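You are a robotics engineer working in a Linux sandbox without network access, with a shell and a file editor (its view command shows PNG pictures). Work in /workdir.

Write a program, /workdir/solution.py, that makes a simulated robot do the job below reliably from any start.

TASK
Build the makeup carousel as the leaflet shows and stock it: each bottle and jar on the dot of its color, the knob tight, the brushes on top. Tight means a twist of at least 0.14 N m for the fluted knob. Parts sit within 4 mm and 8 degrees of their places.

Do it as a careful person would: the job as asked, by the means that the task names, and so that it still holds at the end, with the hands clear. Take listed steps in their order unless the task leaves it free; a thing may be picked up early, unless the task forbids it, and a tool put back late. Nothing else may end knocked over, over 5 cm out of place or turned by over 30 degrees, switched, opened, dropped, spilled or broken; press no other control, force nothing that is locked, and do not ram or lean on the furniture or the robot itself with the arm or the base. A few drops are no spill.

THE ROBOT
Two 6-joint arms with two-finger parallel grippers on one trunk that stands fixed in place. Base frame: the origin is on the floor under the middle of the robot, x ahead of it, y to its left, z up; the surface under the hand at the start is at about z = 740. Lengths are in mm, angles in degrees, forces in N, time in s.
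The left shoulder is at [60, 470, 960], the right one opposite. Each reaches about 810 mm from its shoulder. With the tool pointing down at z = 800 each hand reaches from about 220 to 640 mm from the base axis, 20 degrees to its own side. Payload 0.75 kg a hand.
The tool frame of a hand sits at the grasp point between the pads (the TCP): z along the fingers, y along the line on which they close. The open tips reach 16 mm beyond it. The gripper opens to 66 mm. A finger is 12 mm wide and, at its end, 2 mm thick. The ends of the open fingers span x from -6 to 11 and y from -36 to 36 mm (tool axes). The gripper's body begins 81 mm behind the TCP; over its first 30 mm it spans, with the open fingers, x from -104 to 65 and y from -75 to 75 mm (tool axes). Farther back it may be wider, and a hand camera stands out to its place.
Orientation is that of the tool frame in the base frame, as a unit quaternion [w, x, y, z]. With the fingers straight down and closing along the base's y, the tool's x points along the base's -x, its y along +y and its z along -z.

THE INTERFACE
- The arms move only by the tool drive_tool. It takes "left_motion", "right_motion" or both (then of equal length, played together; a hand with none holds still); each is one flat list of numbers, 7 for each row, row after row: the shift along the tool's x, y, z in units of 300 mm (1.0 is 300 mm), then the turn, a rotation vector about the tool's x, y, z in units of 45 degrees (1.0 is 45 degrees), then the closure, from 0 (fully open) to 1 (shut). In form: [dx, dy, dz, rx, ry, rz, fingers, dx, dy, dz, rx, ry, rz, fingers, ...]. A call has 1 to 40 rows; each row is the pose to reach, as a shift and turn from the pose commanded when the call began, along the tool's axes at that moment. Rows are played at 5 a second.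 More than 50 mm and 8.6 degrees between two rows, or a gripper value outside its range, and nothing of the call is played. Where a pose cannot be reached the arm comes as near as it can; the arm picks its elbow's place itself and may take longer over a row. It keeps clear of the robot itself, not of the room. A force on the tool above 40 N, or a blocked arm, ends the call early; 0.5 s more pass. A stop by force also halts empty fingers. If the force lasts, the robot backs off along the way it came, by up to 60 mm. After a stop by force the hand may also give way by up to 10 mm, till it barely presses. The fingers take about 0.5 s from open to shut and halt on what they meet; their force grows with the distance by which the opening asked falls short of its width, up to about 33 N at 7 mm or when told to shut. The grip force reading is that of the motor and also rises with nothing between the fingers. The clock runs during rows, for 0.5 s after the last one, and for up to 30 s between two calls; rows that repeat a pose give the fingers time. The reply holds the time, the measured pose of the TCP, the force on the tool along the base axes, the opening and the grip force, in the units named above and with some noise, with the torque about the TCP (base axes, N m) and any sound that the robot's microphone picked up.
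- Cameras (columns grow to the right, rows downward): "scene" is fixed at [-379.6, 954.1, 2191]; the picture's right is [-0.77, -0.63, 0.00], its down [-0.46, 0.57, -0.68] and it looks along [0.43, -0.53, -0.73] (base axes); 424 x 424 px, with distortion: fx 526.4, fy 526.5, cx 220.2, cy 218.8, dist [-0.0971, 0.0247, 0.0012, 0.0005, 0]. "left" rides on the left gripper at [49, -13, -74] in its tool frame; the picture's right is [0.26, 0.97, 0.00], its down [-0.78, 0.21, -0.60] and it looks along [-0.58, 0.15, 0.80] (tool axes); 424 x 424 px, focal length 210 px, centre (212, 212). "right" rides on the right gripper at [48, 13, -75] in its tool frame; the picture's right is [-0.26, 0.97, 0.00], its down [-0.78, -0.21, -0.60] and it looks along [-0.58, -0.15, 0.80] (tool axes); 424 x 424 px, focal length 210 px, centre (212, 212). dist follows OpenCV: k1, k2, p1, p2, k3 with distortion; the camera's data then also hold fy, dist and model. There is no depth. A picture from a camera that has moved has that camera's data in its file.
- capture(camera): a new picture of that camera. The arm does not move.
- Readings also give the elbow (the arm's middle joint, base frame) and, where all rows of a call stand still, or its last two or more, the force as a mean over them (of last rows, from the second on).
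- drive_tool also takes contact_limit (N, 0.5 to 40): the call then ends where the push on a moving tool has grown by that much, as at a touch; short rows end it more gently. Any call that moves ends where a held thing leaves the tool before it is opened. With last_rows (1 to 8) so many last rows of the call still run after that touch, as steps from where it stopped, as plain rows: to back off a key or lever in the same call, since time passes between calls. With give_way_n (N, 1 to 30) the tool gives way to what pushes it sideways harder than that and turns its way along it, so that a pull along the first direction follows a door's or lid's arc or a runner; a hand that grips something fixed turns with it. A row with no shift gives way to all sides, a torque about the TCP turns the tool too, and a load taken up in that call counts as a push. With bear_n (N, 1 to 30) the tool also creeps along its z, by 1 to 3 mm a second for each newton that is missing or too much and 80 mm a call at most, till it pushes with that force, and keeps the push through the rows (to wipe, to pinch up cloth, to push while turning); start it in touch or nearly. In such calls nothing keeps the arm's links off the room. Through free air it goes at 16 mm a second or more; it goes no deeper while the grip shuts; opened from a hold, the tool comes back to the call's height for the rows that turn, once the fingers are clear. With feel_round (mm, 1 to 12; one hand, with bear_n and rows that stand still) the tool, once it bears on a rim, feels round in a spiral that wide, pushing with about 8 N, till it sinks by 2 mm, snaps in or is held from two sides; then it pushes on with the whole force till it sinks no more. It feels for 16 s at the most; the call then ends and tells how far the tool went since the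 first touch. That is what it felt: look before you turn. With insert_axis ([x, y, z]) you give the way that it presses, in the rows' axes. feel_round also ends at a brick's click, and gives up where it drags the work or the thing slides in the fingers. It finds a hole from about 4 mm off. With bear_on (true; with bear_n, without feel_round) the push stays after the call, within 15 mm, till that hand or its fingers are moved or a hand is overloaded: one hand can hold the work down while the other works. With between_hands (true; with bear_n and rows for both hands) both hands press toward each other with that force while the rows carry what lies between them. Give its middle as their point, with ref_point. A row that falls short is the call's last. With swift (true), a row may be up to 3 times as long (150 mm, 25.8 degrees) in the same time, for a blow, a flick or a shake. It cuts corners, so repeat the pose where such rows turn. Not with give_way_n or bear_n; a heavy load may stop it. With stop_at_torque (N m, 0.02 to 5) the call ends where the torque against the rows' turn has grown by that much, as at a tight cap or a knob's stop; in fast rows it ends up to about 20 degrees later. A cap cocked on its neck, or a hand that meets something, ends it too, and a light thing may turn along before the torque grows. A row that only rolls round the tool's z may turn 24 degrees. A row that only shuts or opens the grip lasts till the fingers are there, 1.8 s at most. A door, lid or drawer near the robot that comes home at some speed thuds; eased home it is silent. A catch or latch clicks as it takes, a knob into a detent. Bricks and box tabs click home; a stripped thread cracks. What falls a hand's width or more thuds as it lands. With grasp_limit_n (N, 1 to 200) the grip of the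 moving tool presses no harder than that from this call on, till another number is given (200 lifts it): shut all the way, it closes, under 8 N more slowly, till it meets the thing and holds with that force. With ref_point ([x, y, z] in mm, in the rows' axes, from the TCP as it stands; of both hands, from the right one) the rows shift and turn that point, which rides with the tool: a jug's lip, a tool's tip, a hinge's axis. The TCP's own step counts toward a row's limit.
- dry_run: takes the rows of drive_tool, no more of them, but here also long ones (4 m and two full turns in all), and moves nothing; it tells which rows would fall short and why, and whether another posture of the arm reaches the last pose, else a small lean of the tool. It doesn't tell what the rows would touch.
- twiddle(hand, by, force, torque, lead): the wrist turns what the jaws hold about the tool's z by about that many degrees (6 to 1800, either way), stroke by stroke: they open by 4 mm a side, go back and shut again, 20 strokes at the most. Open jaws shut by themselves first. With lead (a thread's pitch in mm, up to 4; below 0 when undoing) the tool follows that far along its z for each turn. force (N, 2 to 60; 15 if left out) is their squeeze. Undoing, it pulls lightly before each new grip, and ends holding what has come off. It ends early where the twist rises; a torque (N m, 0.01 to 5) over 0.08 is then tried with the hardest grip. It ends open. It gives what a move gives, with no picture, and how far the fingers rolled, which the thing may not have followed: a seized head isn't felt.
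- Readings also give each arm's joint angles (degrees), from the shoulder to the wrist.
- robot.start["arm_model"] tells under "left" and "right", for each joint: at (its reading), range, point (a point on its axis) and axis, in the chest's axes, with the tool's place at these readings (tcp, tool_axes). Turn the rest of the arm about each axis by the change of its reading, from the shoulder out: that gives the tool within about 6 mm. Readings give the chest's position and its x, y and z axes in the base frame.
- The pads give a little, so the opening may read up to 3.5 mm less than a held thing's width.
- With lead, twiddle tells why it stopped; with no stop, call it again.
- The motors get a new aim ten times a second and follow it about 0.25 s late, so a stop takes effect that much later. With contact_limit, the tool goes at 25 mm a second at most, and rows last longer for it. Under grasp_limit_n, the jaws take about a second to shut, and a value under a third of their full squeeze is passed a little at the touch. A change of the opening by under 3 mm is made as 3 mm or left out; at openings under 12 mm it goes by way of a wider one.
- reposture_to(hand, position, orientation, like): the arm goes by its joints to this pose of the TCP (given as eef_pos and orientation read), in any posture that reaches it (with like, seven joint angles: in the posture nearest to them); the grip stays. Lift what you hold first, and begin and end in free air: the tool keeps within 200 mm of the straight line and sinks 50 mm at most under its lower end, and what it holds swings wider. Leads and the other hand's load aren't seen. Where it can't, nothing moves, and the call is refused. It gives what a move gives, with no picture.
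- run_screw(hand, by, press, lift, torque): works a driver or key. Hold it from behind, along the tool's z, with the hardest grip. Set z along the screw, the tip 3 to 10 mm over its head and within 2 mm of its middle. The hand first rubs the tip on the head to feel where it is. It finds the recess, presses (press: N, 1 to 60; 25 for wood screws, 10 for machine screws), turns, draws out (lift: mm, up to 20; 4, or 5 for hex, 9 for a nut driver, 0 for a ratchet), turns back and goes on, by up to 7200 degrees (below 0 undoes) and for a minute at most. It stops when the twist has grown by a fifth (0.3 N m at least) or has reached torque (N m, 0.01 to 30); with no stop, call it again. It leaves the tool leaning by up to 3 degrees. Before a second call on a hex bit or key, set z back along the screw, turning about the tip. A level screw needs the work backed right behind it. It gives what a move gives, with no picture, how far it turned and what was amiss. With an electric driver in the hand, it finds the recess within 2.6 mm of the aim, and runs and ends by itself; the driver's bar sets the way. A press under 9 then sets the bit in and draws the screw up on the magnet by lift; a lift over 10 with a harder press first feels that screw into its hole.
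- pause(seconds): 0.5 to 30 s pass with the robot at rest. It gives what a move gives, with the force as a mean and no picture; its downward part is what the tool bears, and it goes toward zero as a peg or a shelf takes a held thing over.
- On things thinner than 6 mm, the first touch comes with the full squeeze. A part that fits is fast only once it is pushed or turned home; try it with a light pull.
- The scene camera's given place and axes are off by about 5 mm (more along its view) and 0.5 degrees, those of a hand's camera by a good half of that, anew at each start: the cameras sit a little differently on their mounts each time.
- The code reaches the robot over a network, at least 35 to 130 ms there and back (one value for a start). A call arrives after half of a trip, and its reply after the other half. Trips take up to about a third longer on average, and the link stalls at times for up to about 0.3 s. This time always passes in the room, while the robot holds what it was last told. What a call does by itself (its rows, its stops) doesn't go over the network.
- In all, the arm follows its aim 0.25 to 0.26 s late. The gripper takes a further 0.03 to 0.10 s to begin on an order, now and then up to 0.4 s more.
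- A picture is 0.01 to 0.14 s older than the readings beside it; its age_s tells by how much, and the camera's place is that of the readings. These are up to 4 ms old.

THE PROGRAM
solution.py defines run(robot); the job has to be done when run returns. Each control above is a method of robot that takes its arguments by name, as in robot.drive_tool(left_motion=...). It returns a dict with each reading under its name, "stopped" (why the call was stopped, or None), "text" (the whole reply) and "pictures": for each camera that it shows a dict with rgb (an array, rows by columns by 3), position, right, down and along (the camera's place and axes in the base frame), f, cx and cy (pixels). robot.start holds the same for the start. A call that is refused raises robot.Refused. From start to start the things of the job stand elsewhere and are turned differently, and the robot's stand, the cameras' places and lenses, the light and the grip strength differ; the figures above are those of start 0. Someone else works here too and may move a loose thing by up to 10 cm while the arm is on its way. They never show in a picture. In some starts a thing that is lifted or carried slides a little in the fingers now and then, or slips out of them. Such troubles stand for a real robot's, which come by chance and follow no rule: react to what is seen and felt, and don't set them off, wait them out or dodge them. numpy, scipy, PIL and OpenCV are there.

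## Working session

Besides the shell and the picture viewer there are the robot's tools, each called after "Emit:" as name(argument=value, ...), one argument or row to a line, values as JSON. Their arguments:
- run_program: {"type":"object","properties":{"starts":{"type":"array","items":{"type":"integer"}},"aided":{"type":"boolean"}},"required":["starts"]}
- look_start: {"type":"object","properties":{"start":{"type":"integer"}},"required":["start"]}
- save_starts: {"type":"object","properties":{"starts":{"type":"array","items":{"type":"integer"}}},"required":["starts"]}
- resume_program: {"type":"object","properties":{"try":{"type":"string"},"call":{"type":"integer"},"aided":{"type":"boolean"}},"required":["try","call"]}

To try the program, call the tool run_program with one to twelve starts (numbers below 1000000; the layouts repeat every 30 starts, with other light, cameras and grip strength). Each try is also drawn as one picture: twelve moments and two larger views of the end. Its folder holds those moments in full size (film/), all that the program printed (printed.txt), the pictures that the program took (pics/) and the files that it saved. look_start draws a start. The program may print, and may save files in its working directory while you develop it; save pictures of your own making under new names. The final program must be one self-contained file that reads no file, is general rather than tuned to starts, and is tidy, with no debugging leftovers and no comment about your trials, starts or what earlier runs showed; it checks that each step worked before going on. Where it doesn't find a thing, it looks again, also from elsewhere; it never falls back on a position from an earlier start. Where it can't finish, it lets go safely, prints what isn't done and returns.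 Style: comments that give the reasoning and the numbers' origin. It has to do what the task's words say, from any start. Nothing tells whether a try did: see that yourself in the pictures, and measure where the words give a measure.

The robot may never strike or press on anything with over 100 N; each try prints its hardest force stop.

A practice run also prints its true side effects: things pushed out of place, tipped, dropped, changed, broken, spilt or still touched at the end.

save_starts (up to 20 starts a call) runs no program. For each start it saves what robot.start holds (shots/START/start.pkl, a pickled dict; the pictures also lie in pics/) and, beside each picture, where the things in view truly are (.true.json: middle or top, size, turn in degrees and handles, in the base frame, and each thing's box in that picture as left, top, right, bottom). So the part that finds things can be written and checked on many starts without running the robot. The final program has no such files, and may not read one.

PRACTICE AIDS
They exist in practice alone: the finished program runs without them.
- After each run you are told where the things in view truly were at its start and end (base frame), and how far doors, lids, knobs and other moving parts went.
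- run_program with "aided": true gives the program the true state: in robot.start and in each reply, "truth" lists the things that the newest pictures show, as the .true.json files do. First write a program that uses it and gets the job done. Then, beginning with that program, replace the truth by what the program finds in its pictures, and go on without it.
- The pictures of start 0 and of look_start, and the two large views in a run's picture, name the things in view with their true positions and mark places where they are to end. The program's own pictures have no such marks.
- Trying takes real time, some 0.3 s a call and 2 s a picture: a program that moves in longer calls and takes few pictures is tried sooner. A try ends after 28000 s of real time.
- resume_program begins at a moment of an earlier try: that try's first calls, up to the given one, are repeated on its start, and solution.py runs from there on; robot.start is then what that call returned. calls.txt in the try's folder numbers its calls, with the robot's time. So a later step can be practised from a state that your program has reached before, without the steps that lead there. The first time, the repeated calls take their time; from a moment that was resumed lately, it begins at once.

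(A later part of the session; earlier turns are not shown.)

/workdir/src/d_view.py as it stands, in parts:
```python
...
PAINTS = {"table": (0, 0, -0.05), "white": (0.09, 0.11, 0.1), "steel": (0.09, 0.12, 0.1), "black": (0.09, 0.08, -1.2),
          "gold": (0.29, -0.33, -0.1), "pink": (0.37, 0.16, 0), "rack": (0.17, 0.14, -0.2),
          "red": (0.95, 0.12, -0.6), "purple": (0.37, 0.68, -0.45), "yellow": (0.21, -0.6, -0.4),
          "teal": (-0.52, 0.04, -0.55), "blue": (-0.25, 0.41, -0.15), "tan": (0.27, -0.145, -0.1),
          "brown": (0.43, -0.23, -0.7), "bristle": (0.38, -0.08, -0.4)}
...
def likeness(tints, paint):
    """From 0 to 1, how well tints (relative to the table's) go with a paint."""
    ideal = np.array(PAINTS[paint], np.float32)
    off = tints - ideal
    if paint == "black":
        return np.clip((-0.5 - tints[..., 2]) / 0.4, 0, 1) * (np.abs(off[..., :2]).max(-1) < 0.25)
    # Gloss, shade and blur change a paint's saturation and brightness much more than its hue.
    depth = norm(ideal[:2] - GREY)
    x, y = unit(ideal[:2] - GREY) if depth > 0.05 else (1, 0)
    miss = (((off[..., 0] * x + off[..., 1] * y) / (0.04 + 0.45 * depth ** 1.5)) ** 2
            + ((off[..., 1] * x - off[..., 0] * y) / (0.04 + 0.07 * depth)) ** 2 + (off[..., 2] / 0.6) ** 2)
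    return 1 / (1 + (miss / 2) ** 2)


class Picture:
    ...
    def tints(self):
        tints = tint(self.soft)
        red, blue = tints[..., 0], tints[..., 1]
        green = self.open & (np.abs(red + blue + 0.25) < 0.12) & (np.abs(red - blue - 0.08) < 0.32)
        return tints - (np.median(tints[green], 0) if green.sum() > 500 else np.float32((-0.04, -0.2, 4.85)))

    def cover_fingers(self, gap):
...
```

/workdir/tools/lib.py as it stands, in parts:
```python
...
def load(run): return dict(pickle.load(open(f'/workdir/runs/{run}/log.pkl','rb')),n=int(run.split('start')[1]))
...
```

```bash
cd /workdir; cat src/g_arm.py src/h_find.py src/i_world.py
```

```text
# -------------------------------------------------------------------------------- motion

OPEN = 66.0


class Trouble(Exception):
    """A step did not work; the message says how."""


class Arm:
    """One arm. It takes true poses, and makes up for its readings' errors and its friction."""

    def __init__(self, robot, side):
        self.robot, self.side = robot, side
        self.calibration = Calibration(side)
        self.closure = 0.0
        self.held = None
        self.note(robot.start)
        self.aim = self.q.copy()
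        # How far (degrees) each joint's aim leads its reading while it moves up (row 0) or down
        # (row 1). These are typical values; each move refines them.
        self.lead = np.array([[0.12, 0.4, 0.4, 0.4, 0.3, 0.25], [-0.12, -1.2, -0.6, -0.4, -0.3, -0.25]])

    def note(self, reply):
        self.reply = reply
        self.q = read_joints(self.side, reply)
        self.gap = reply[self.side + "_finger_gap"]

    @property
    def tool(self):
        return self.calibration.tool(self.q)

    def play(self, aims, closure=None, **options):
        """Plays joint aims as rows. Returns False if the robot ended the call early."""
        self.closure = self.closure if closure is None else closure
        steps = [self.aim]
        for aim in aims:
            d = offset(chain(self.side, steps[-1])[0], chain(self.side, aim)[0])
            n = 1 + int(max(norm(d[:3]) / 45, norm(d[3:]) / 8))   # within the limits for a row
            steps += list(np.linspace(steps[-1], aim, n + 1)[1:])
        # Twenty rows turn by less than half a circle, so their rotation vectors stay unambiguous.
        for first in range(1, len(steps), 20):
            start, batch = chain(self.side, self.aim)[0], steps[first:first + 20]
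            rows = [np.r_[offset(start, chain(self.side, aim)[0]) / np.repeat((300, 45), 3), self.closure]
                    for aim in batch]
            self.note(self.robot.drive_tool(**{self.side + "_motion": np.ravel(rows).tolist()}, **options))
            if self.reply["stopped"] or "out of reach" in self.reply["text"]:
                self.aim = self.q.copy()
                return False
            self.aim = batch[-1]
        return True

    def track(self, readings, **options):
        """Leads the joints through a list of readings."""
        aims, before, lead = [], self.q, self.aim - self.q
        way = np.zeros(6)
        for q in readings:
            moves = np.abs(q - before) > 0.03
            way = np.where(moves, np.sign(q - before), way)
            lead = np.where(moves, np.where(way > 0, *self.lead), lead)
            aims.append(q + lead)
            before = np.where(moves, q, before)
        began = self.q
        if not self.play(aims + aims[-1:], **options):
            return False
        return True

    def readings_for(self, poses):
        readings = [self.calibration.reading_for(T) for T in poses]
        if any(q is None for q in readings):
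            raise Trouble("the %s arm cannot reach there" % self.side)
        return readings

    def swing(self, T):
        """Moves by the joints to a pose, through free air."""
        goal, = self.readings_for([T])
        n = 2 + int(np.abs(goal - self.q).max() / 5)
        return self.track([self.q + (goal - self.q) * s for s in (1 - np.cos(np.pi * np.arange(1, n + 1) / n)) / 2])


# ------------------------------------------------------------------------ finding things

class Kind:
    """A sort of part. It looks the same after a turn by its period; 0 means that it is round."""

    def __init__(self, name, shape, radius, height, period=0, proxy=None):
        self.name, self.shape, self.radius, self.height, self.period = name, shape, radius, height, period
        self.proxy = proxy or shape   # what its colours are looked for with
        self.doubt = 12 if proxy else 4   # px by which the colours alone may misplace it

    @functools.cache
    def pattern(self, slant):
        """Points on the part and on the table round it, with their paints and weights, for an eye
        that lies toward +x, slant degrees from straight above. They hold for any turn of the part."""
        R = turn(1, slant)
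        middle = UP * self.height / 2
        eye = middle + R[:, 2] * 420
        half = 1.25 * np.hypot(self.radius, self.height / 2 * R[0, 2]) + 8
        u, v = np.meshgrid(*[np.linspace(-half, half, 41)] * 2)
        rays = middle + np.outer(u, R[:, 0]) + np.outer(v, R[:, 1]) - eye
        ground = eye - rays * (eye[2] / rays[:, 2:])
        names = np.array([str(paint) for paint, _, _ in self.proxy.solids] + ["table"])
        casts = [self.proxy.cast(ground @ turn(2, yaw), eye @ turn(2, yaw)) for yaw in (0, 30, 60, 90)]
        seen = np.array([names[which] for which, _ in casts])
        paints = np.where((seen == seen[0]).all(0), seen[0], "None")
        away = cv2.distanceTransform((seen == "table").all(0).reshape(u.shape).astype(np.uint8), cv2.DIST_L2, 3)
        away = away.ravel() * half / 20
        paints[(paints == "table") & ((away < 3) | (away > 8 + half / 20))] = "None"
        points = ground + casts[0][1][:, None] * (eye - ground)
        groups = {p: np.flatnonzero(paints == p) for p in sorted(set(paints) - {"None"})}
        shares = {p: np.sqrt(len(i)) for p, i in groups.items() if p != "table"}
        shares["table"] = 0.4 * sum(shares.values())
        pattern = []
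        for paint, i in groups.items():
            share = shares[paint] / sum(shares.values())
            i = i[np.random.RandomState(0).permutation(len(i))[:int(4 + 60 * share)]]
            pattern.append((paint, points[i], share))
        return pattern

    def colour_score(self, picture, spots, thinning=1):
        """For each spot on the table: how much the picture looks as if the part stood there
        (0 to 1), and how much that view counts."""
        camera = picture.camera
        back = inverse(camera)
        feet = np.c_[spots, np.full(len(spots), TABLE_Z)]
        to_eye = camera[:3, 3] - feet - UP * self.height / 2
        distance = np.linalg.norm(to_eye, axis=1)
        slants = 10 * np.rint(np.degrees(np.arccos(to_eye[:, 2] / distance)) / 10).astype(int)
        middles = carry(back, feet + UP * self.height / 2)
        in_view = (middles[:, 2] > 30) & (np.abs(middles[:, :2]).max(1) < middles[:, 2] + self.radius)
        score, cover = np.zeros((2, len(spots)))
        for slant in np.unique(slants[in_view & (slants <= 60)]):
            i = np.flatnonzero(in_view & (slants == slant))
            toward = unit(to_eye[i] * (1, 1, 0))
            axes = np.stack([toward, np.cross(UP, toward), toward * 0 + UP], 1) @ camera[:3, :3]
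            for paint, points, share in self.pattern(int(slant)):
                pixels = picture.project(carry(back, feet[i])[:, None] + points[::thinning] @ axes)
                shown = picture.shows(pixels)
                u, v = np.moveaxis(np.rint(pixels).astype(int) * shown[..., None], -1, 0)
                # A geometric mean over the paints, so that each of them has to be there.
                alike = ((likeness(picture.tints[v, u], paint) * shown).sum(1) + 0.03) / (shown.sum(1) + 0.1)
                score[i] += share * np.log(np.maximum(alike, 0.01))
                cover[i] += share * shown.mean(1)
        return np.exp(score) * (cover > 0), np.clip(2 * cover - 1, 0, 1) * np.minimum(350 / distance, 1.5) ** 2

    def likely_spots(self, pictures, taken=(), count=1):
        """The spots on the table, clear of the (spot, radius) that are taken, where the pictures
        together best show the part: (score, spot)."""
        def agreement(spots, thinning):
            scores, weights = np.moveaxis([self.colour_score(p, spots, thinning) for p in pictures], 1, 0)
            return (scores * weights).sum(0) / (weights.sum(0) + 0.03 * len(pictures))

        def grid(middle, half, step):
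            x, y = np.meshgrid(*(m + np.arange(-(h // step), h // step + 1) * step for m, h in zip(middle, half)))
            return np.c_[x.ravel(), y.ravel()]

        step = 4 + self.radius // 4
        spots = grid((455, 0), (305, 700), step)   # all that the arms reach of the table
        for at, radius in taken:
            spots = spots[np.linalg.norm(spots - at, axis=1) > 0.8 * (self.radius + radius)]
        rough, found = agreement(spots, 4), []
        for _ in range(count):
            spot = spots[rough.argmax()]
            rough[np.linalg.norm(spots - spot, axis=1) < 2 * self.radius] = -1
            near = grid(spot, (step, step), step / 5)
            scores = agreement(near, 1)
            found.append((scores.max(), near[scores.argmax()]))
        return found


def rack_proxy():
    s = Shape()
    s.solid("pink", prism(polygon(40), 30, 80))
    s.solid(None, prism(rectangle(104, 116), 0, 20))
    return s


FOOT = Kind("foot", foot_shape(), 75, 52)
RING = Kind("glide ring", ring_shape(), 28, 12)
TURNTABLE = Kind("turntable", turntable_shape(), 113, 38, 360)
JARS = [Kind(p + " jar", jar_shape(p), 20.4, 40) for p in ("yellow", "teal")]
LACQUERS = [Kind(p + " lacquer", lacquer_shape(p), 15, 74) for p in ("purple", "red")]
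PERFUME = Kind("perfume", bottle_shape("blue", 46, 24, 55, "gold", 79), 26, 79, 180)
FOUNDATIONS = [Kind(p + " foundation", bottle_shape(p, 27.6, 27.6, 59.4, "black", 83), 20, 83, 90)
               for p in ("tan", "brown")]
COLUMN = Kind("column", column_shape(), 24, 122, 90)
RACK = Kind("rack", rack_shape(RACK_SLOTS), 70, 104, 180, rack_proxy())
DECK = Kind("deck", deck_shape(), 70, 20, 90)
KNOB = Kind("knob", knob_shape(), 14, 20)
BRUSH = Kind("brush", brush_shape(), 17.4, 71)
DIVIDER = Kind("divider", add_divider(Shape()), 44, 100, 360)
EMPTY_RACK = Kind("rack", rack_shape(), 78, 20, 180)
# In the order of the search: a thing that has the colours of another comes after it.
KIT = [TURNTABLE, FOOT, DECK, RACK, PERFUME, *LACQUERS, *JARS, *FOUNDATIONS, *[BRUSH] * 4, RING, COLUMN, KNOB]


# ----------------------------------------------------------------------------- the survey

LANDMARKS = [FOOT, TURNTABLE, DECK, PERFUME, *LACQUERS, FOUNDATIONS[0]]   # none is like anything else


def finger_sighting(pictures, gap):
    """Where the camera sits on its mount. The fingers are all that stays sharp in a mean picture."""
    first = pictures[0]
    mean = Picture(dict(first.data, rgb=np.mean([p.rgb for p in pictures], 0)), first.calibration, first.q)
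    fit = mean.fit(fingers_shape(gap), inverse(camera_mount(first.calibration.side)),
                   firmness(Calibration.SPREAD[12:]), reaches=(24, 16, 10, 6, 4, 3, 2, 1.5, 1.5))
    if fit.match < 0.7:
        raise Trouble("a hand camera does not show its fingers where they should be")
    return Sighting(first.calibration, first.q, None, fit)


def colour_sightings(pictures):
    """Rough bearings of the landmarks, picture by picture, for a first calibration."""
    sightings, places = [], {}
    for kind in LANDMARKS:
        found = [(*kind.likely_spots([p])[0], p) for p in pictures]
        scores, spots = np.array([f[0] for f in found]), np.array([f[1] for f in found])
        # Uncalibrated views of one thing lie up to some 60 mm apart.
        friends = (np.linalg.norm(spots[:, None] - spots, axis=2) < 60) & (scores > 0.5)
        group = np.flatnonzero(friends[(friends @ scores ** 4).argmax()])
        if len(group) < 2:
            continue
        places[kind] = upright(*spots[group].mean(0), TABLE_Z)
        for i in group:
            p = found[i][2]
            T = inverse(p.camera) @ upright(*spots[i], TABLE_Z)
            ray = unit(inverse(T)[:3, 3])
            info = np.zeros((6, 6))
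            info[:3, :3] = (np.eye(3) - 0.99 * np.outer(ray, ray)) / 4.0 ** 2
            sightings.append(Sighting(p.calibration, p.q, kind, Fit(T, info, 1.0, 1.0)))
    return sightings, places


# ------------------------------------------------------------------------- the world model

class Thing:
    """A part and where it is: on the table, on another thing, or in a hand (its parent)."""

    def __init__(self, kind, T, parent=None):
        self.kind, self.name = kind, kind.name
        self.put(T, parent)

    def put(self, T, parent=None):
        self.parent = parent
        self.local = T if parent is None else inverse(parent.T) @ T

    @property
    def T(self):
        return self.local if self.parent is None else self.parent.T @ self.local

    @property
    def spot(self):
        return self.T[:2, 3]

    @property
    def ball(self):
        """The middle and the radius of a ball that holds it."""
        return carry(self.T, UP * self.kind.height / 2), np.hypot(self.kind.radius, self.kind.height / 2)


class World:
    """All that is known of the things on the table."""

    def __init__(self):
        self.things = []

    def one(self, kind):
        return self.all(kind)[0]

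    def all(self, kind):
        return [t for t in self.things if t.kind is kind]

    def in_the_way(self, thing, camera):
        """The shapes, with their poses in the camera's frame, that may hide some of a thing."""
        def cone(t):
            middle, radius = t.ball
            ray = middle - camera[:3, 3]
            return unit(ray), np.arcsin(min(1.0, radius / norm(ray)))

        (way, width), back = cone(thing), inverse(camera)
        return [(t.kind.shape, back @ t.T) for t in self.things if t is not thing
                and np.arccos(np.clip(cone(t)[0] @ way, -1, 1)) < cone(t)[1] + width]

    def best_views(self, thing, pictures):
        weights = [thing.kind.colour_score(p, thing.spot[None], 2)[1][0] for p in pictures]
        return [pictures[i] for i in np.argsort(weights)[::-1] if weights[i] > 0.1]

    def find_turn(self, thing, pictures):
        """Turns a thing so that its edges best agree with the pictures."""
        if thing.kind.period and pictures:
            step = min(6, 300 / thing.kind.radius)
            poses = [upright(*thing.T[:3, 3], yaw) for yaw in np.arange(0, thing.kind.period, step)]
            results = [p.search(thing.kind.shape, inverse(p.camera) @ poses, thing.kind.doubt) for p in pictures]
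            thing.put(poses[np.sum([[score for score, _ in r] for r in results], 0).argmax()])

    def sight(self, thing, picture, span, spreads=(6, 6, 6, 2, 2, 5)):
        """Fits a thing to a picture, up to span pixels from where it is expected."""
        shape, others = thing.kind.shape, self.in_the_way(thing, picture.camera)
        expected = inverse(picture.camera) @ thing.T
        (_, start), = picture.search(shape, [expected], span, others)
        return picture.fit(shape, expected, firmness(spreads), others, start=start)

    def search(self, kinds, pictures):
        """Adds a thing of each kind that the pictures show. Returns the kinds that they don't."""
        missing = []
        for kind in kinds:
            spots = kind.likely_spots(pictures, [(t.spot, t.kind.radius) for t in self.things], count=4)
            offers = []
            for score, spot in spots:
                if score > max(0.3, 0.75 * spots[0][0]):
                    thing = Thing(kind, upright(*spot, TABLE_Z))
                    views = self.best_views(thing, pictures)[:3]
                    self.find_turn(thing, views[:2])
                    matches = [self.sight(thing, p, kind.doubt).match for p in views]
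                    offers.append((score * np.mean(matches or [0]), thing))
                    print('   ', kind.name, spot.round(), round(score, 2), np.round(matches, 2)) if VERBOSE else None
            merit, thing = max(offers, key=lambda offer: offer[0], default=(0, None))
            if merit > 0.3:
                self.things.append(thing)
            else:
                missing.append(kind)
        return missing

    def refine(self, pictures, own_fingers):
        """Fits the calibrations and the places of the things to the edges in all pictures."""
        views = {t: self.best_views(t, pictures) for t in self.things}
        for rough in (True, False):
            sightings = [Sighting(p.calibration, p.q, t, self.sight(t, p, t.kind.doubt if rough else 1))
                         for t in views for p in views[t]]
            places = {t: t.T for t in self.things}
            misses = adjust(own_fingers + [s for s in sightings if s.fit.match > 0.55], places)
            for thing, T in places.items():
                thing.put(upright(*T[:2, 3], TABLE_Z, yaw_of(T)))
        return misses
VERBOSE = False
```

```bash
cd /workdir; cat dev/spy.py dev/survey.py tools/lib.py tools/t5.py tools/t6.py tools/build.py tools/maps.py
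```

```text
import pickle, time
class Spy:
    def __init__(s,robot):
        s._r=robot;s.start=robot.start;s.Refused=robot.Refused;s.log=[('start',{},robot.start)];s.tag=None
    def __getattr__(s,name):
        f=getattr(s._r,name)
        def call(**kw):
            r=f(**kw);s.log.append((name,kw,r));return r
        return call
    def dump(s,**extra): pickle.dump(dict(log=s.log,**extra),open('log.pkl','wb'))
VIEWS=((260,440,1030,15,-10),(420,480,1090,105,-20),(480,500,1090,90,-10),(400,500,1040,-30,0),(360,380,1060,15,-20),(340,260,1030,15,-20),(460,180,1060,-60,-10),(360,60,1000,60,-10),(260,100,1030,30,-10))
def view(side,x,y,z,yaw,tilt):
    s=MIRROR[side];return pose((x,-y*s,z),turn(2,yaw*s)@turn(1,-tilt)@POINTING_DOWN)
def run(robot):
    robot=Spy(robot);arms={s:Arm(robot,s) for s in('left','right')};shots=[]
    park=lambda a:a.swing(view(a.side,300,470,1080,0,0))
    for a in arms.values(): park(a)
    for a in arms.values():
        for v in VIEWS:
            if not a.swing(view(a.side,*v)): print(a.reply['text'][:300])
            r=robot.capture(camera=a.side);shots.append((a.side,a.q,a.gap,r))
        park(a)
    robot.dump(shots=shots)
import sys,pickle,glob,time,json
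sys.path.insert(0,'/workdir/tools')
from mont import mont
exec(compile(''.join(open(f).read() for f in sorted(glob.glob('/workdir/src/*.py'))),'/workdir/v/all.py','exec'))
open('/workdir/v/all.py','w').write(''.join(open(f).read() for f in sorted(glob.glob('/workdir/src/*.py'))))
np.set_printoptions(linewidth=200,suppress=True,precision=2)
def draw(p,items,size=620,box=None,gamma=.8):
    px=np.vstack([p.outline(m[s],T)[0] for sh,T in items for m,s in [p.visible(sh,T)]]+[np.zeros((0,2))])
    if box is None: c=(px.min(0)+px.max(0))/2;r=(px.max(0)-px.min(0)).max()/2+8
    else: c=np.array(box[:2],float);r=box[2]
    z=size/2/r;M=np.array([[z,0,size/2-z*c[0]],[0,z,size/2-z*c[1]]])
    im=cv2.warpAffine((255*(p.rgb[...,::-1]/255)**gamma).astype('u1'),M,(size,size),flags=cv2.INTER_CUBIC)
    for q in px: cv2.circle(im,tuple(np.rint((q*z+M[:,2])*16).astype(int)),14,(0,0,255),-1,cv2.LINE_AA,4)
    return im
def survey_pictures(L):
    cal={s:Calibration(s) for s in SHOULDER};P=[];S0=[]
    for side in cal:
        S=[s for s in L["shots"] if s[0]==side];d=dict(S[0][3]["pictures"][side]);d["rgb"]=np.mean([s[3]["pictures"][side]["rgb"] for s in S],0)
        f=Picture(d,None,None).fit(fingers_shape(S[0][2]),inverse(camera_mount(side)),firmness(Calibration.SPREAD[12:]),reaches=(24,16,10,6,4,3,2,1.5,1.5))
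        S0.append(Sighting(cal[side],S[0][1],None,f))
    adjust(S0,{})
    for side,q,gap,r in L["shots"]:
        p=Picture(r["pictures"][side],cal[side],q);p.cover_fingers(gap);P.append(p)
    return cal,P,S0
def load(run): return dict(pickle.load(open(f'/workdir/runs/{run}/log.pkl','rb')),n=int(run.split('start')[1]))
def truth(L):
    out={}
    for n,kw,r in L['log']:
        for t in r.get('truth') or []: out[(t['name'],*t['centre'])]=t
    return list(out.values())
from lib import *
def true_places(L):
    tr=truth(L) or __import__('maps').things(L['n']%30);by=collections.defaultdict(list)
    for t in tr: by[t['name']].append(upright(*t['centre'][:2],740,t['yaw']))
    W={FOOT:by['carousel foot'][0],RING:by['glide ring'][0],TURNTABLE:by['big turntable'][0],DECK:by['top deck'][0],COLUMN:by['grooved column'][0],PERFUME:by['perfume bottle'][0]}
    W.update(zip(JARS[::-1],by['balm jar']));W.update(zip(LACQUERS[::-1],by['nail lacquer']));W.update(zip(FOUNDATIONS,by['foundation bottle']) if len(by['foundation bottle'])==2 else ())
    W[RACK]=upright(*np.mean([T[:2,3] for T in by['divider']],0),740,yaw_of(by['divider'][0]));return W
if __name__=='__main__':
  for n in (0,8,17):
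    L=load(f'010_start{n}');W=true_places(L);cal,P,S0=survey_pictures(L);t0=time.time()
    for k in W:
        o=[]
        for p in P:
            (s,xy),=k.likely_spots([p]);o.append((s,norm(xy-W[k][:2,3])))
        o=np.array(o);g=o[:,1]<55
        print(f'{k.name:17s} good',np.sort(o[g,0])[::-1],'bad',np.sort(o[~g,0])[::-1][:4])
    print(time.time()-t0)
from t5 import *
import lib
lib.VERBOSE=len(sys.argv)==2
def do_survey(L):
    cal,P,S0=survey_pictures(L)
    S,pl=colour_sightings(P);adjust(S0+S,pl);w=World();miss=w.search(KIT,P);m=w.refine(P,S0);return cal,P,w,miss,m
if __name__=='__main__':
  for run in sys.argv[1:]:
    L=load(run);W=true_places(L);t0=time.time();cal,P,w,miss,m=do_survey(L)
    E=np.array([np.r_[t.spot-W[t.kind][:2,3],wrap(yaw_of(t.T)-yaw_of(W[t.kind]),t.kind.period) if t.kind.period else 0] for t in w.things if t.kind in W])
    print(run,'miss',[k.name for k in miss],len(m),np.median(m).round(1),(m>20).sum(),'err mean',E.mean(0).round(1),'max',abs(E).max(0).round(1),[(t.name[0],*t.spot.round().astype(int).tolist()) for t in w.things if t.kind not in W],round(time.time()-t0))
import sys,glob
src=''.join(open(f).read() for f in sorted(glob.glob('/workdir/src/*.py')))
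for f in sys.argv[1:]: src+='\n\n'+open('/workdir/dev/spy.py').read()+'\n\n'+open(f'/workdir/dev/{f}.py').read()
open('/workdir/solution.py','w').write(src);compile(src,'solution.py','exec');print(len(src.splitlines()),'lines')
import json,cv2,numpy as np,sys
def things(n):
    out={}
    for c in('left','right','scene'):
        for t in json.load(open(f'/workdir/shots/{n}/pics/000_{c}.true.json'))['things']: out[(t['name'],*t['centre'])]=t
    return list(out.values())
if __name__=='__main__':
  ims=[]
  for n in range(30):
    s=.29;im=np.full((int(760*s),int(1340*s),3),255,'u1')
    P=lambda x,y:(int((670-y)*s),int((760-x)*s))
    for sy in(470,-470): cv2.circle(im,P(60,sy),int(590*s),(200,200,200),1)
    for t in things(n):
        x,y,_=t['centre'];col={'carousel foot':(0,160,220),'big turntable':(90,90,90),'top deck':(200,100,255),'divider':(200,100,255),'glide ring':(0,0,0),'grooved column':(255,0,0)}.get(t['name'],(0,120,0))
        if t['name']=='divider':
            a=np.radians(t['yaw']);cv2.line(im,P(x-44*np.cos(a),y-44*np.sin(a)),P(x+44*np.cos(a),y+44*np.sin(a)),col,2)
        else: cv2.circle(im,P(x,y),int(t['size'][0]/2*s),col,-1 if t['size'][0]<60 else 2)
    cv2.putText(im,str(n),(3,14),0,.5,(0,0,255));cv2.rectangle(im,(0,0),im.shape[1::-1],(0,0,0));ims.append(im)
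  cv2.imwrite('/workdir/v/a.png',np.vstack([np.hstack(ims[i:i+5]) for i in range(0,30,5)]))
```

```bash
cd /workdir; ls runs; ls runs/011_start3 runs/011_start3/pics | head -60; cat tools/mont.py; cat runs/011_start3/printed.txt | head -30; cat runs/011_start3/calls.txt | head
```

```text
002_start1
004_start0
005_start16
006_start16
007_start16
008_start16
008_start18
009_start16
009_start5
010_start0
010_start1
010_start17
010_start2
010_start3
010_start8
011_start13
011_start14
011_start20
011_start21
011_start22
011_start29
011_start3
011_start4
runs/011_start3:
calls.txt
film
film.png
log.pkl
pics
printed.txt
solution.py

runs/011_start3/pics:
000_left.json
000_left.png
000_right.json
000_right.png
000_scene.json
000_scene.png
005_left.json
005_left.png
009_left.json
009_left.png
011_left.json
011_left.png
015_left.json
015_left.png
017_left.json
017_left.png
020_left.json
020_left.png
022_left.json
022_left.png
026_left.json
026_left.png
028_left.json
028_left.png
033_right.json
033_right.png
037_right.json
037_right.png
039_right.json
039_right.png
043_right.json
043_right.png
045_right.json
045_right.png
048_right.json
048_right.png
050_right.json
050_right.png
054_right.json
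054_right.png
056_right.json
056_right.png
import sys,cv2,numpy as np
def mont(files,out,cols=3,scale=1.0,labels=None):
    ims=[]
    for i,f in enumerate(files):
        im=cv2.imread(f) if isinstance(f,str) else f
        im=cv2.resize(im,None,fx=scale,fy=scale,interpolation=cv2.INTER_CUBIC)
        lab=labels[i] if labels else (f.split('/')[-1] if isinstance(f,str) else '')
        cv2.putText(im,str(lab),(4,14),0,0.5,(0,255,255),1)
        ims.append(im)
    h=max(i.shape[0] for i in ims);w=max(i.shape[1] for i in ims)
    rows=(len(ims)+cols-1)//cols
    M=np.zeros((rows*h,cols*w,3),np.uint8)
    for i,im in enumerate(ims): M[i//cols*h:i//cols*h+im.shape[0],i%cols*w:i%cols*w+im.shape[1]]=im
    cv2.imwrite(out,M)
if __name__=='__main__':
    mont(sys.argv[4:],sys.argv[1],int(sys.argv[2]),float(sys.argv[3]))
1 4.2 s drive_tool
2 6.9 s drive_tool
3 8.5 s drive_tool
4 8.5 s capture
5 13.1 s drive_tool
6 13.8 s drive_tool
7 13.9 s capture
8 15.8 s drive_tool
9 15.9 s capture
10 20.4 s drive_tool
```

View /workdir/start0/pics/000_scene.png

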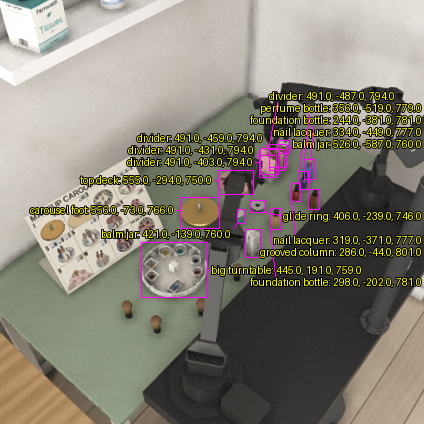

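```bash
cd /workdir/tools; python3 maps.py; ls /workdir/v
```

```text
a.png
all.py
b.png
o1
o2
reg.pkl
sight.pkl
```

View /workdir/v/a.png

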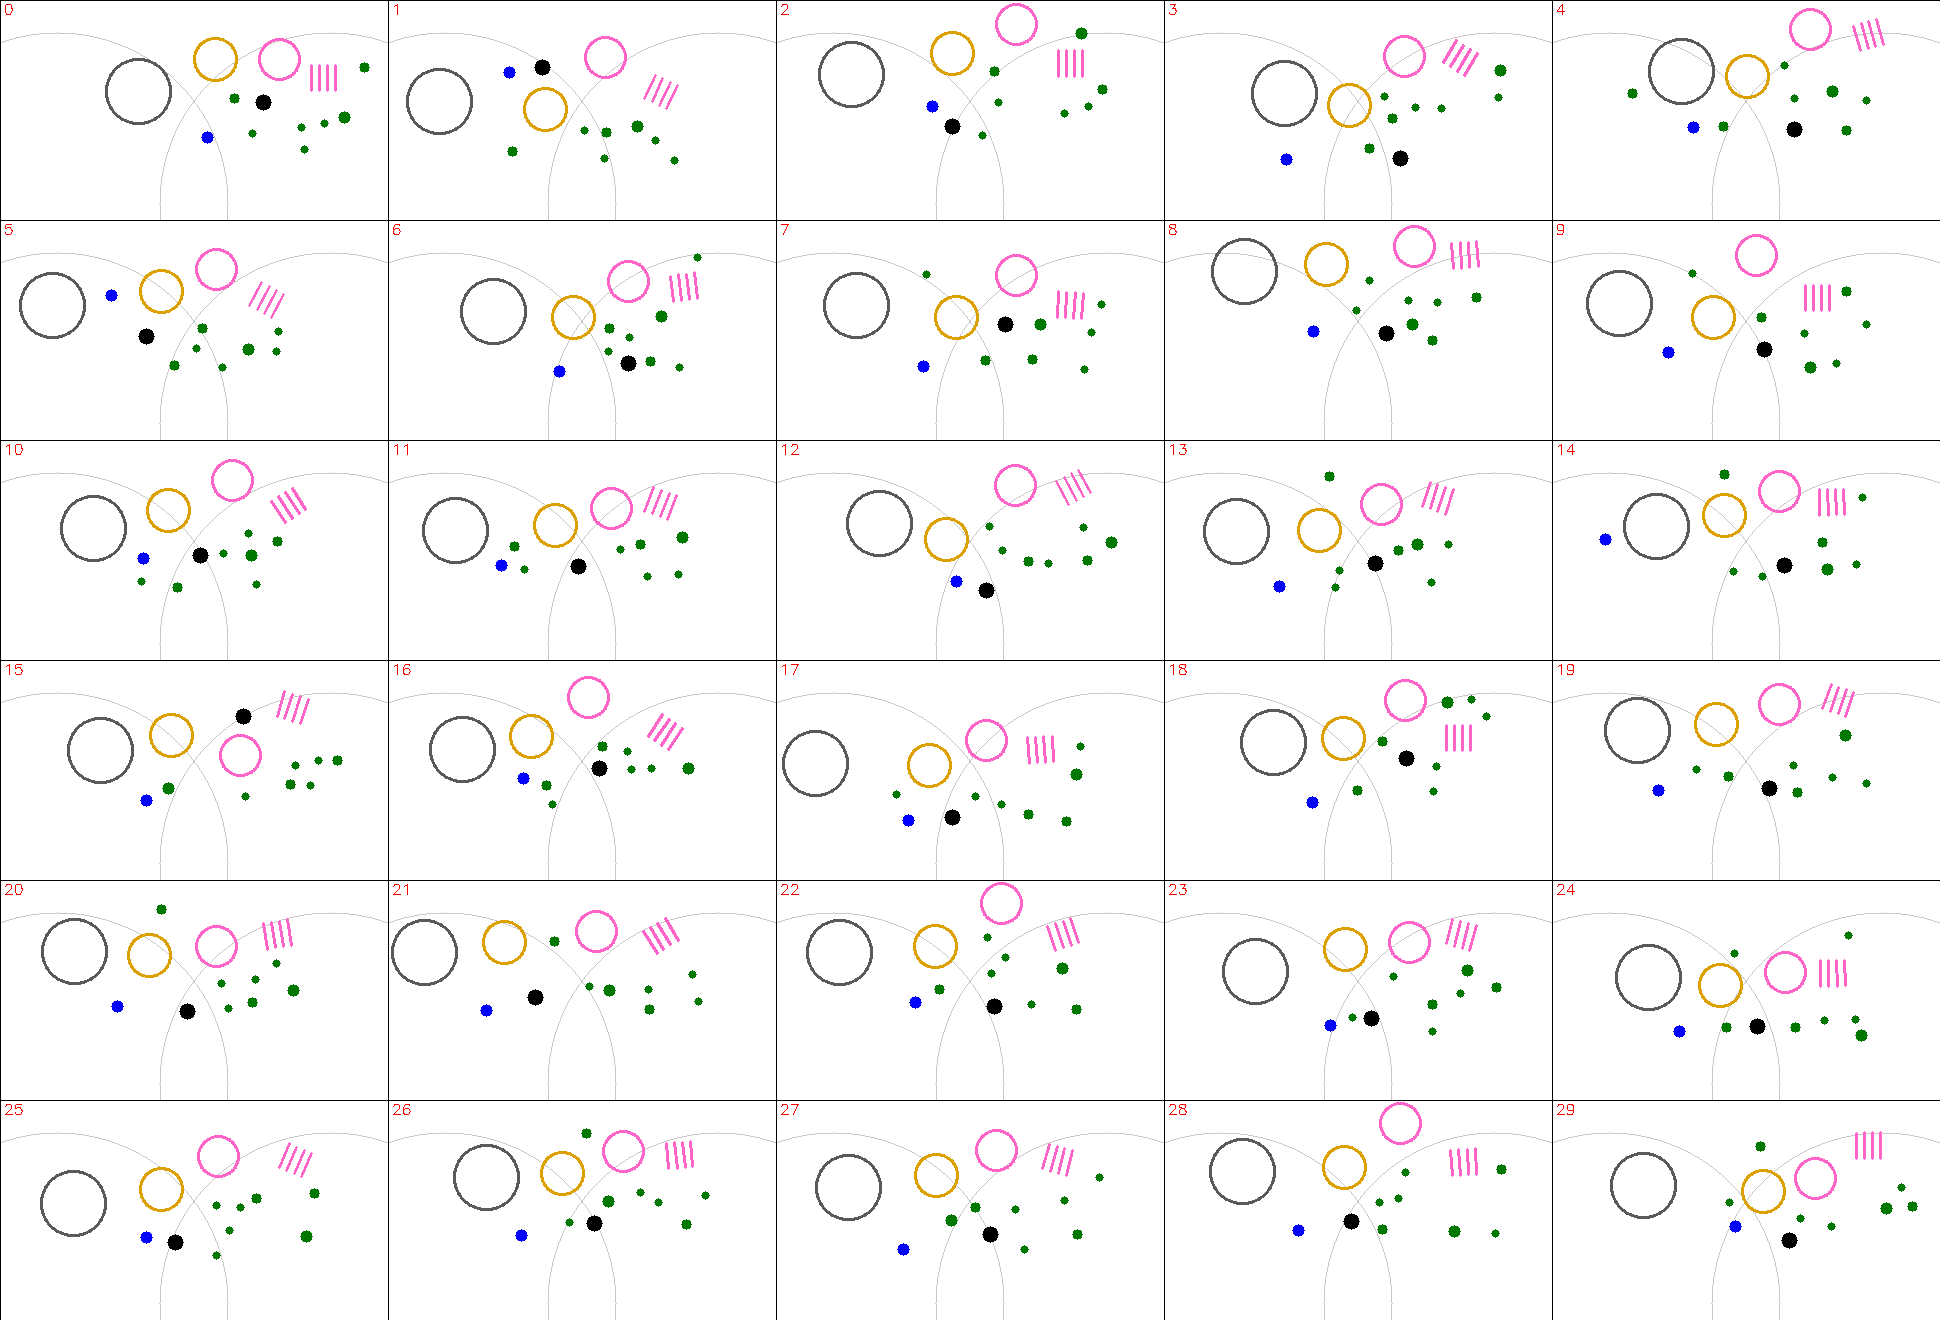

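```bash
cd /workdir; ls runs/002_start1 runs/004_start0; cat runs/004_start0/printed.txt | head -50; python3 - <<'E'
import json
d=json.load(open('/workdir/shots/0/pics/000_scene.true.json'))
print(d.keys())
for t in d['things'][:16]: print(t)
E
```

```text
runs/002_start1:
pics

runs/004_start0:
calls.txt
film
film.png
log.pkl
pics
printed.txt
solution.py
left t 2.4 cmd [ 400.  330. 1050.] err [ 2.6 -1.3 -4. ] [-0.2  0.6  0.3] F [10.0, -4.2, 3.3] gap 65.9 stop None []
time: 2.4
left_eef_pos: [402.6, 328.7, 1046.0]
left_orientation: [-0.005, -0.003, 1.0, -0.002]
left_force: [10.0, -4.2, 3.3]
left_torque: [0.14, 0.12, 0.0]
left_finger_gap: 65.9
left_grip_force: 0.0
left_joint angles: [22.2, 2.5, 0.0, 89.7, 0.5, 88.4, 22.4]
left_elbow: [127.0, 443.1, 1257.0]
right_eef_pos: [371.0, -284.7, 1052.0]
right_orientation: [-0.005, -0.001, 1.0, -0.004]
right_force: [-0.5, 0.1, 0.1]
right_torque: [-0.02, -0.07, -0.01]
right_finger_gap: 65.9
right_grip_force: 0.0
right_joint angles: [30.8, 1.0, 0.0, 90.4, -0.1, 89.4, 30.7]
right_elbow: [114.9, -436.9, 1259.0]
left joints allow a turn about the tool's z of: [190.0, -150.0]
chest position: [-0.1, 0.2, 960.1]
chest axes: [[1.0, 0.0, 0.0], [0.0, 1.0, 0.0], [0.0, 0.0, 1.0]]
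left t 4.5 cmd [ 500.  280. 1000.] err [ 0.  -1.1  3.7] [-1.2 -0.   0.4] F [1.6, 0.3, 4.6] gap 65.9 stop None []
left t 6.3 cmd [ 650.  150. 1010.] err [-1.4  1.5 -1.7] [-0.4  0.5  0.1] F [-13.3, 10.3, -3.5] gap 65.9 stop None []
left t 7.6 cmd [ 650.  270. 1010.] err [  0.9   0.7 -14.4] [-0.3  1.5  0.6] F [13.8, -6.9, -0.9] gap 65.9 stop None []
left t 8.9 cmd [ 650.  390. 1010.] err [ -0.4   1.9 -12.6] [-0.6  1.6  0.5] F [13.2, -2.9, -0.2] gap 65.9 stop None []
left t 11.0 cmd [615. 150. 940.] err [-2.2 -2.1 -2.1] [-0.5  0.7 -0.2] F [-9.6, 9.0, -0.4] gap 65.9 stop None []
left t 12.4 cmd [615. 270. 940.] err [  0.8   0.3 -12.1] [-0.2  1.3  0.5] F [11.3, -5.8, -2.6] gap 65.9 stop None []
left t 13.7 cmd [615. 390. 940.] err [ -0.1   0.  -12.6] [-0.5  1.6  0.4] F [11.1, -3.1, -2.8] gap 65.9 stop None []
left t 15.8 cmd [585. 150. 880.] err [-4.3 -2.3  0.5] [-0.5  0.5 -0.3] F [-7.6, 7.4, 2.2] gap 65.9 stop None []
left t 17.1 cmd [585. 270. 880.] err [ -1.7   0.3 -10.5] [-0.3  1.2  0.6] F [10.4, -5.9, -3.3] gap 65.9 stop None []
left t 18.5 cmd [585. 390. 880.] err [ -1.4  -1.6 -10.3] [-0.6  1.2  0.5] F [8.7, -3.2, -4.8] gap 65.9 stop None []
taken
left t 20.8 cmd [ 400.  330. 1050.] err [ 0.1  2.8 -8. ] [-0.2  1.   0. ] F [0.6, -0.1, -4.0] gap 65.9 stop None []
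dict_keys(['time_s', 'things'])
{'name': 'carousel foot', 'centre': [556.0, -73.0, 766.0], 'size': [150.0, 150.0, 52.0], 'yaw': -91.0, 'tilt': 0, 'foot_top_z': [740.0, 792.0], 'box': [180, 197, 219, 228]}
{'name': 'glide ring', 'centre': [406.0, -239.0, 746.0], 'size': [56.0, 56.0, 12.0], 'yaw': -111.0, 'tilt': 0, 'foot_top_z': [740.0, 752.0], 'box': [250, 200, 265, 212]}
{'name': 'big turntable', 'centre': [445.0, 191.0, 759.0], 'size': [226.0, 226.0, 38.0], 'yaw': -89.0, 'tilt': 0, 'foot_top_z': [740.0, 778.0], 'box': [141, 242, 207, 297]}
{'name': 'nail lacquer', 'centre': [319.0, -371.0, 777.0], 'size': [30.0, 30.0, 74.0], 'yaw': -127.0, 'tilt': 0, 'foot_top_z': [740.0, 814.0], 'box': [291, 183, 300, 201]}
{'name': 'nail lacquer', 'centre': [334.0, -449.0, 777.0], 'size': [30.0, 30.0, 74.0], 'yaw': 37.0, 'tilt': 0, 'foot_top_z': [740.0, 814.0], 'box': [299, 171, 308, 189]}
{'name': 'balm jar', 'centre': [421.0, -139.0, 760.0], 'size': [41.0, 41.0, 40.0], 'yaw': 176.0, 'tilt': 0, 'foot_top_z': [740.0, 780.0], 'box': [237, 209, 244, 223]}
{'name': 'balm jar', 'centre': [526.0, -587.0, 760.0], 'size': [41.0, 41.0, 40.0], 'yaw': 145.0, 'tilt': 0, 'foot_top_z': [740.0, 780.0], 'box': [278, 140, 289, 153]}
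{'name': 'foundation bottle', 'centre': [298.0, -202.0, 781.0], 'size': [28.0, 28.0, 83.0], 'yaw': 89.0, 'tilt': 0, 'foot_top_z': [740.0, 823.0], 'box': [270, 208, 281, 229]}
{'name': 'foundation bottle', 'centre': [244.0, -381.0, 781.0], 'size': [28.0, 28.0, 83.0], 'yaw': -79.0, 'tilt': 0, 'foot_top_z': [740.0, 823.0], 'box': [308, 189, 319, 209]}
{'name': 'perfume bottle', 'centre': [356.0, -519.0, 779.0], 'size': [46.0, 24.0, 79.0], 'yaw': -39.0, 'tilt': 0, 'foot_top_z': [740.0, 819.0], 'box': [304, 159, 314, 179]}
{'name': 'grooved column', 'centre': [286.0, -44.0, 801.0], 'size': [46.0, 46.0, 122.0], 'yaw': -9.0, 'tilt': 0, 'foot_top_z': [740.0, 862.0], 'box': [245, 229, 260, 257]}
{'name': 'divider', 'centre': [491.0, -403.0, 794.0], 'size': [88.0, 4.0, 100.0], 'yaw': 0.0, 'tilt': 0, 'foot_top_z': [744.0, 844.0], 'box': [259, 155, 276, 177]}
{'name': 'divider', 'centre': [491.0, -431.0, 794.0], 'size': [88.0, 4.0, 100.0], 'yaw': 180.0, 'tilt': 0, 'foot_top_z': [744.0, 844.0], 'box': [260, 148, 278, 174]}
{'name': 'divider', 'centre': [491.0, -459.0, 794.0], 'size': [88.0, 4.0, 100.0], 'yaw': 0.0, 'tilt': 0, 'foot_top_z': [744.0, 844.0], 'box': [269, 149, 284, 170]}
{'name': 'divider', 'centre': [491.0, -487.0, 794.0], 'size': [88.0, 4.0, 100.0], 'yaw': 180.0, 'tilt': 0, 'foot_top_z': [744.0, 844.0], 'box': [269, 144, 286, 167]}
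{'name': 'top deck', 'centre': [555.0, -294.0, 750.0], 'size': [140.0, 140.0, 20.0], 'yaw': 174.0, 'tilt': 0, 'foot_top_z': [740.0, 760.0], 'box': [218, 170, 253, 194]}
```

```bash
cd /workdir; python3 - <<'E'
import re
p='src/d_view.py';s=open(p).read()
s=s.replace('''        return tints - (np.median(tints[green], 0) if green.sum() > 500 else np.float32((-0.04, -0.2, 4.85)))
''','''        tints -= np.median(tints[green], 0) if green.sum() > 500 else np.float32((-0.04, -0.2, 4.85))
        # An overexposed pixel has lost the camera's cast along with its colour.
        tints[(self.soft.min(-1) > 215) & (self.soft.max(-1) > 243)] = PAINTS["white"]
        return tints
''')
s=s.replace('''    # Gloss, shade''','''    if paint == "ground":   # the table, or the robot's black plate behind it
        return np.maximum(likeness(tints, "table"), 0.6 * likeness(tints, "black"))
    # Gloss, shade''').replace('''    ideal = np.array(PAINTS[paint], np.float32)
    off = tints - ideal
    if paint == "black":
        return np.clip((-0.5 - tints[..., 2]) / 0.4, 0, 1) * (np.abs(off[..., :2]).max(-1) < 0.25)
    if paint == "ground":   # the table, or the robot's black plate behind it
        return np.maximum(likeness(tints, "table"), 0.6 * likeness(tints, "black"))
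''','''    if paint == "ground":   # the table, or the robot's black plate behind it
        return np.maximum(likeness(tints, "table"), 0.6 * likeness(tints, "black"))
    ideal = np.array(PAINTS[paint], np.float32)
    off = tints - ideal
    if paint == "black":
        return np.clip((-0.5 - tints[..., 2]) / 0.4, 0, 1) * (np.abs(off[..., :2]).max(-1) < 0.25)
''')
open(p,'w').write(s)
p='src/h_find.py';s=open(p).read()
a=s.index('    def pattern');b=s.index('    def colour_score')
s=s[:a]+s[a:b].replace('"table"','"ground"')+s[b:]
s=s.replace('''> 0.8 * (self.radius + radius)]''','''> self.radius + radius - 6]''')
open(p,'w').write(s)
p='src/i_world.py';s=open(p).read()
s=s.replace('count=4)','count=5)').replace('max(0.3, 0.75 * spots[0][0])','max(0.25, 0.6 * spots[0][0])').replace('score * np.mean(matches or [0])','score * np.mean(matches or [0]) ** 2').replace('merit > 0.3','merit > 0.2')
open(p,'w').write(s)
E
cd tools; (python3 t6.py 011_start3 | cut -c1-200 > /tmp/a.txt &  python3 t6.py 011_start29 | cut -c1-200 > /tmp/b.txt; wait); grep -E "ring|column|knob|miss" /tmp/a.txt /tmp/b.txt
```

```text
/tmp/a.txt:    glide ring [ 204. -145.] 0.63 [1.   0.94 0.88]
/tmp/a.txt:    glide ring [602. 326.] 0.5 [0.49 0.69 0.52]
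/tmp/a.txt:    glide ring [596. 134.] 0.49 [0.55 0.53 0.59]
/tmp/a.txt:    glide ring [688. 519.] 0.48 [0.47 0.41 0.31]
/tmp/a.txt:    glide ring [596. 218.] 0.44 [0.5  0.58 0.67]
/tmp/a.txt:    column [203. 248.] 0.63 [0.84 0.88 0.87]
/tmp/a.txt:    column [587. 132.] 0.57 [0.55 0.52 0.57]
/tmp/a.txt:    column [665. 524.] 0.55 [0.52 0.39 0.37]
/tmp/a.txt:    column [721. 522.] 0.5 [0.5  0.39 0.52]
/tmp/a.txt:    column [ 575. -698.] 0.47 [0.22 0.02 0.18]
/tmp/a.txt:    knob [ 230. -227.] 0.45 [0.93 0.83 0.78]
/tmp/a.txt:    knob [391. -42.] 0.47 [0.45 0.49 0.37]
/tmp/a.txt:    knob [413. -35.] 0.49 [0.38 0.52 0.44]
/tmp/a.txt:    knob [329.  -7.] 0.47 [0.42 0.37 0.6 ]
/tmp/a.txt:    knob [364. -35.] 0.47 [0.43 0.33 0.35]
/tmp/a.txt:011_start3 miss [] 125 1.5 5 err mean [-2.5  0.8  0. ] max [4.5 2.1 0.6] [('b', 388, 448), ('b', 228, 105), ('b', 446, 462), ('b', 309, 445), ('k', 230, -223)] 15
/tmp/b.txt:    glide ring [ 264. -152.] 0.73 [0.92 0.96 0.87]
/tmp/b.txt:    glide ring [316.  26.] 0.58 [0.59 0.45 0.5 ]
/tmp/b.txt:    glide ring [657. 172.] 0.48 [0.42 0.43 0.68]
/tmp/b.txt:    glide ring [662.  86.] 0.46 [0.52 0.59 0.56]
/tmp/b.txt:    glide ring [ 162. -656.] 0.55 [0.19 0.34 0.15]
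/tmp/b.txt:    column [317.  32.] 0.77 [0.88 0.81 0.88]
/tmp/b.txt:    column [651. 176.] 0.53 [0.44 0.37 0.41]
/tmp/b.txt:    column [661.  94.] 0.56 [0.43 0.51 0.44]
/tmp/b.txt:    column [ 173. -678.] 0.52 [0.14 0.12 0.13]
/tmp/b.txt:    column [715. 474.] 0.53 [0.43 0.51 0.4 ]
/tmp/b.txt:    knob [ 325. -440.] 0.54 [0.86 0.77 0.68]
/tmp/b.txt:    knob [ 392. -119.] 0.48 [0.37 0.19 0.58]
/tmp/b.txt:    knob [364. -77.] 0.43 [0.36 0.38 0.46]
/tmp/b.txt:011_start29 miss [] 128 2.5 8 err mean [-4.7 -2.7 -0.3] max [7.7 4.4 1.9] [('b', 251, 212), ('b', 319, 172), ('b', 281, 344), ('b', 436, 168), ('k', 327, -439)] 15
```

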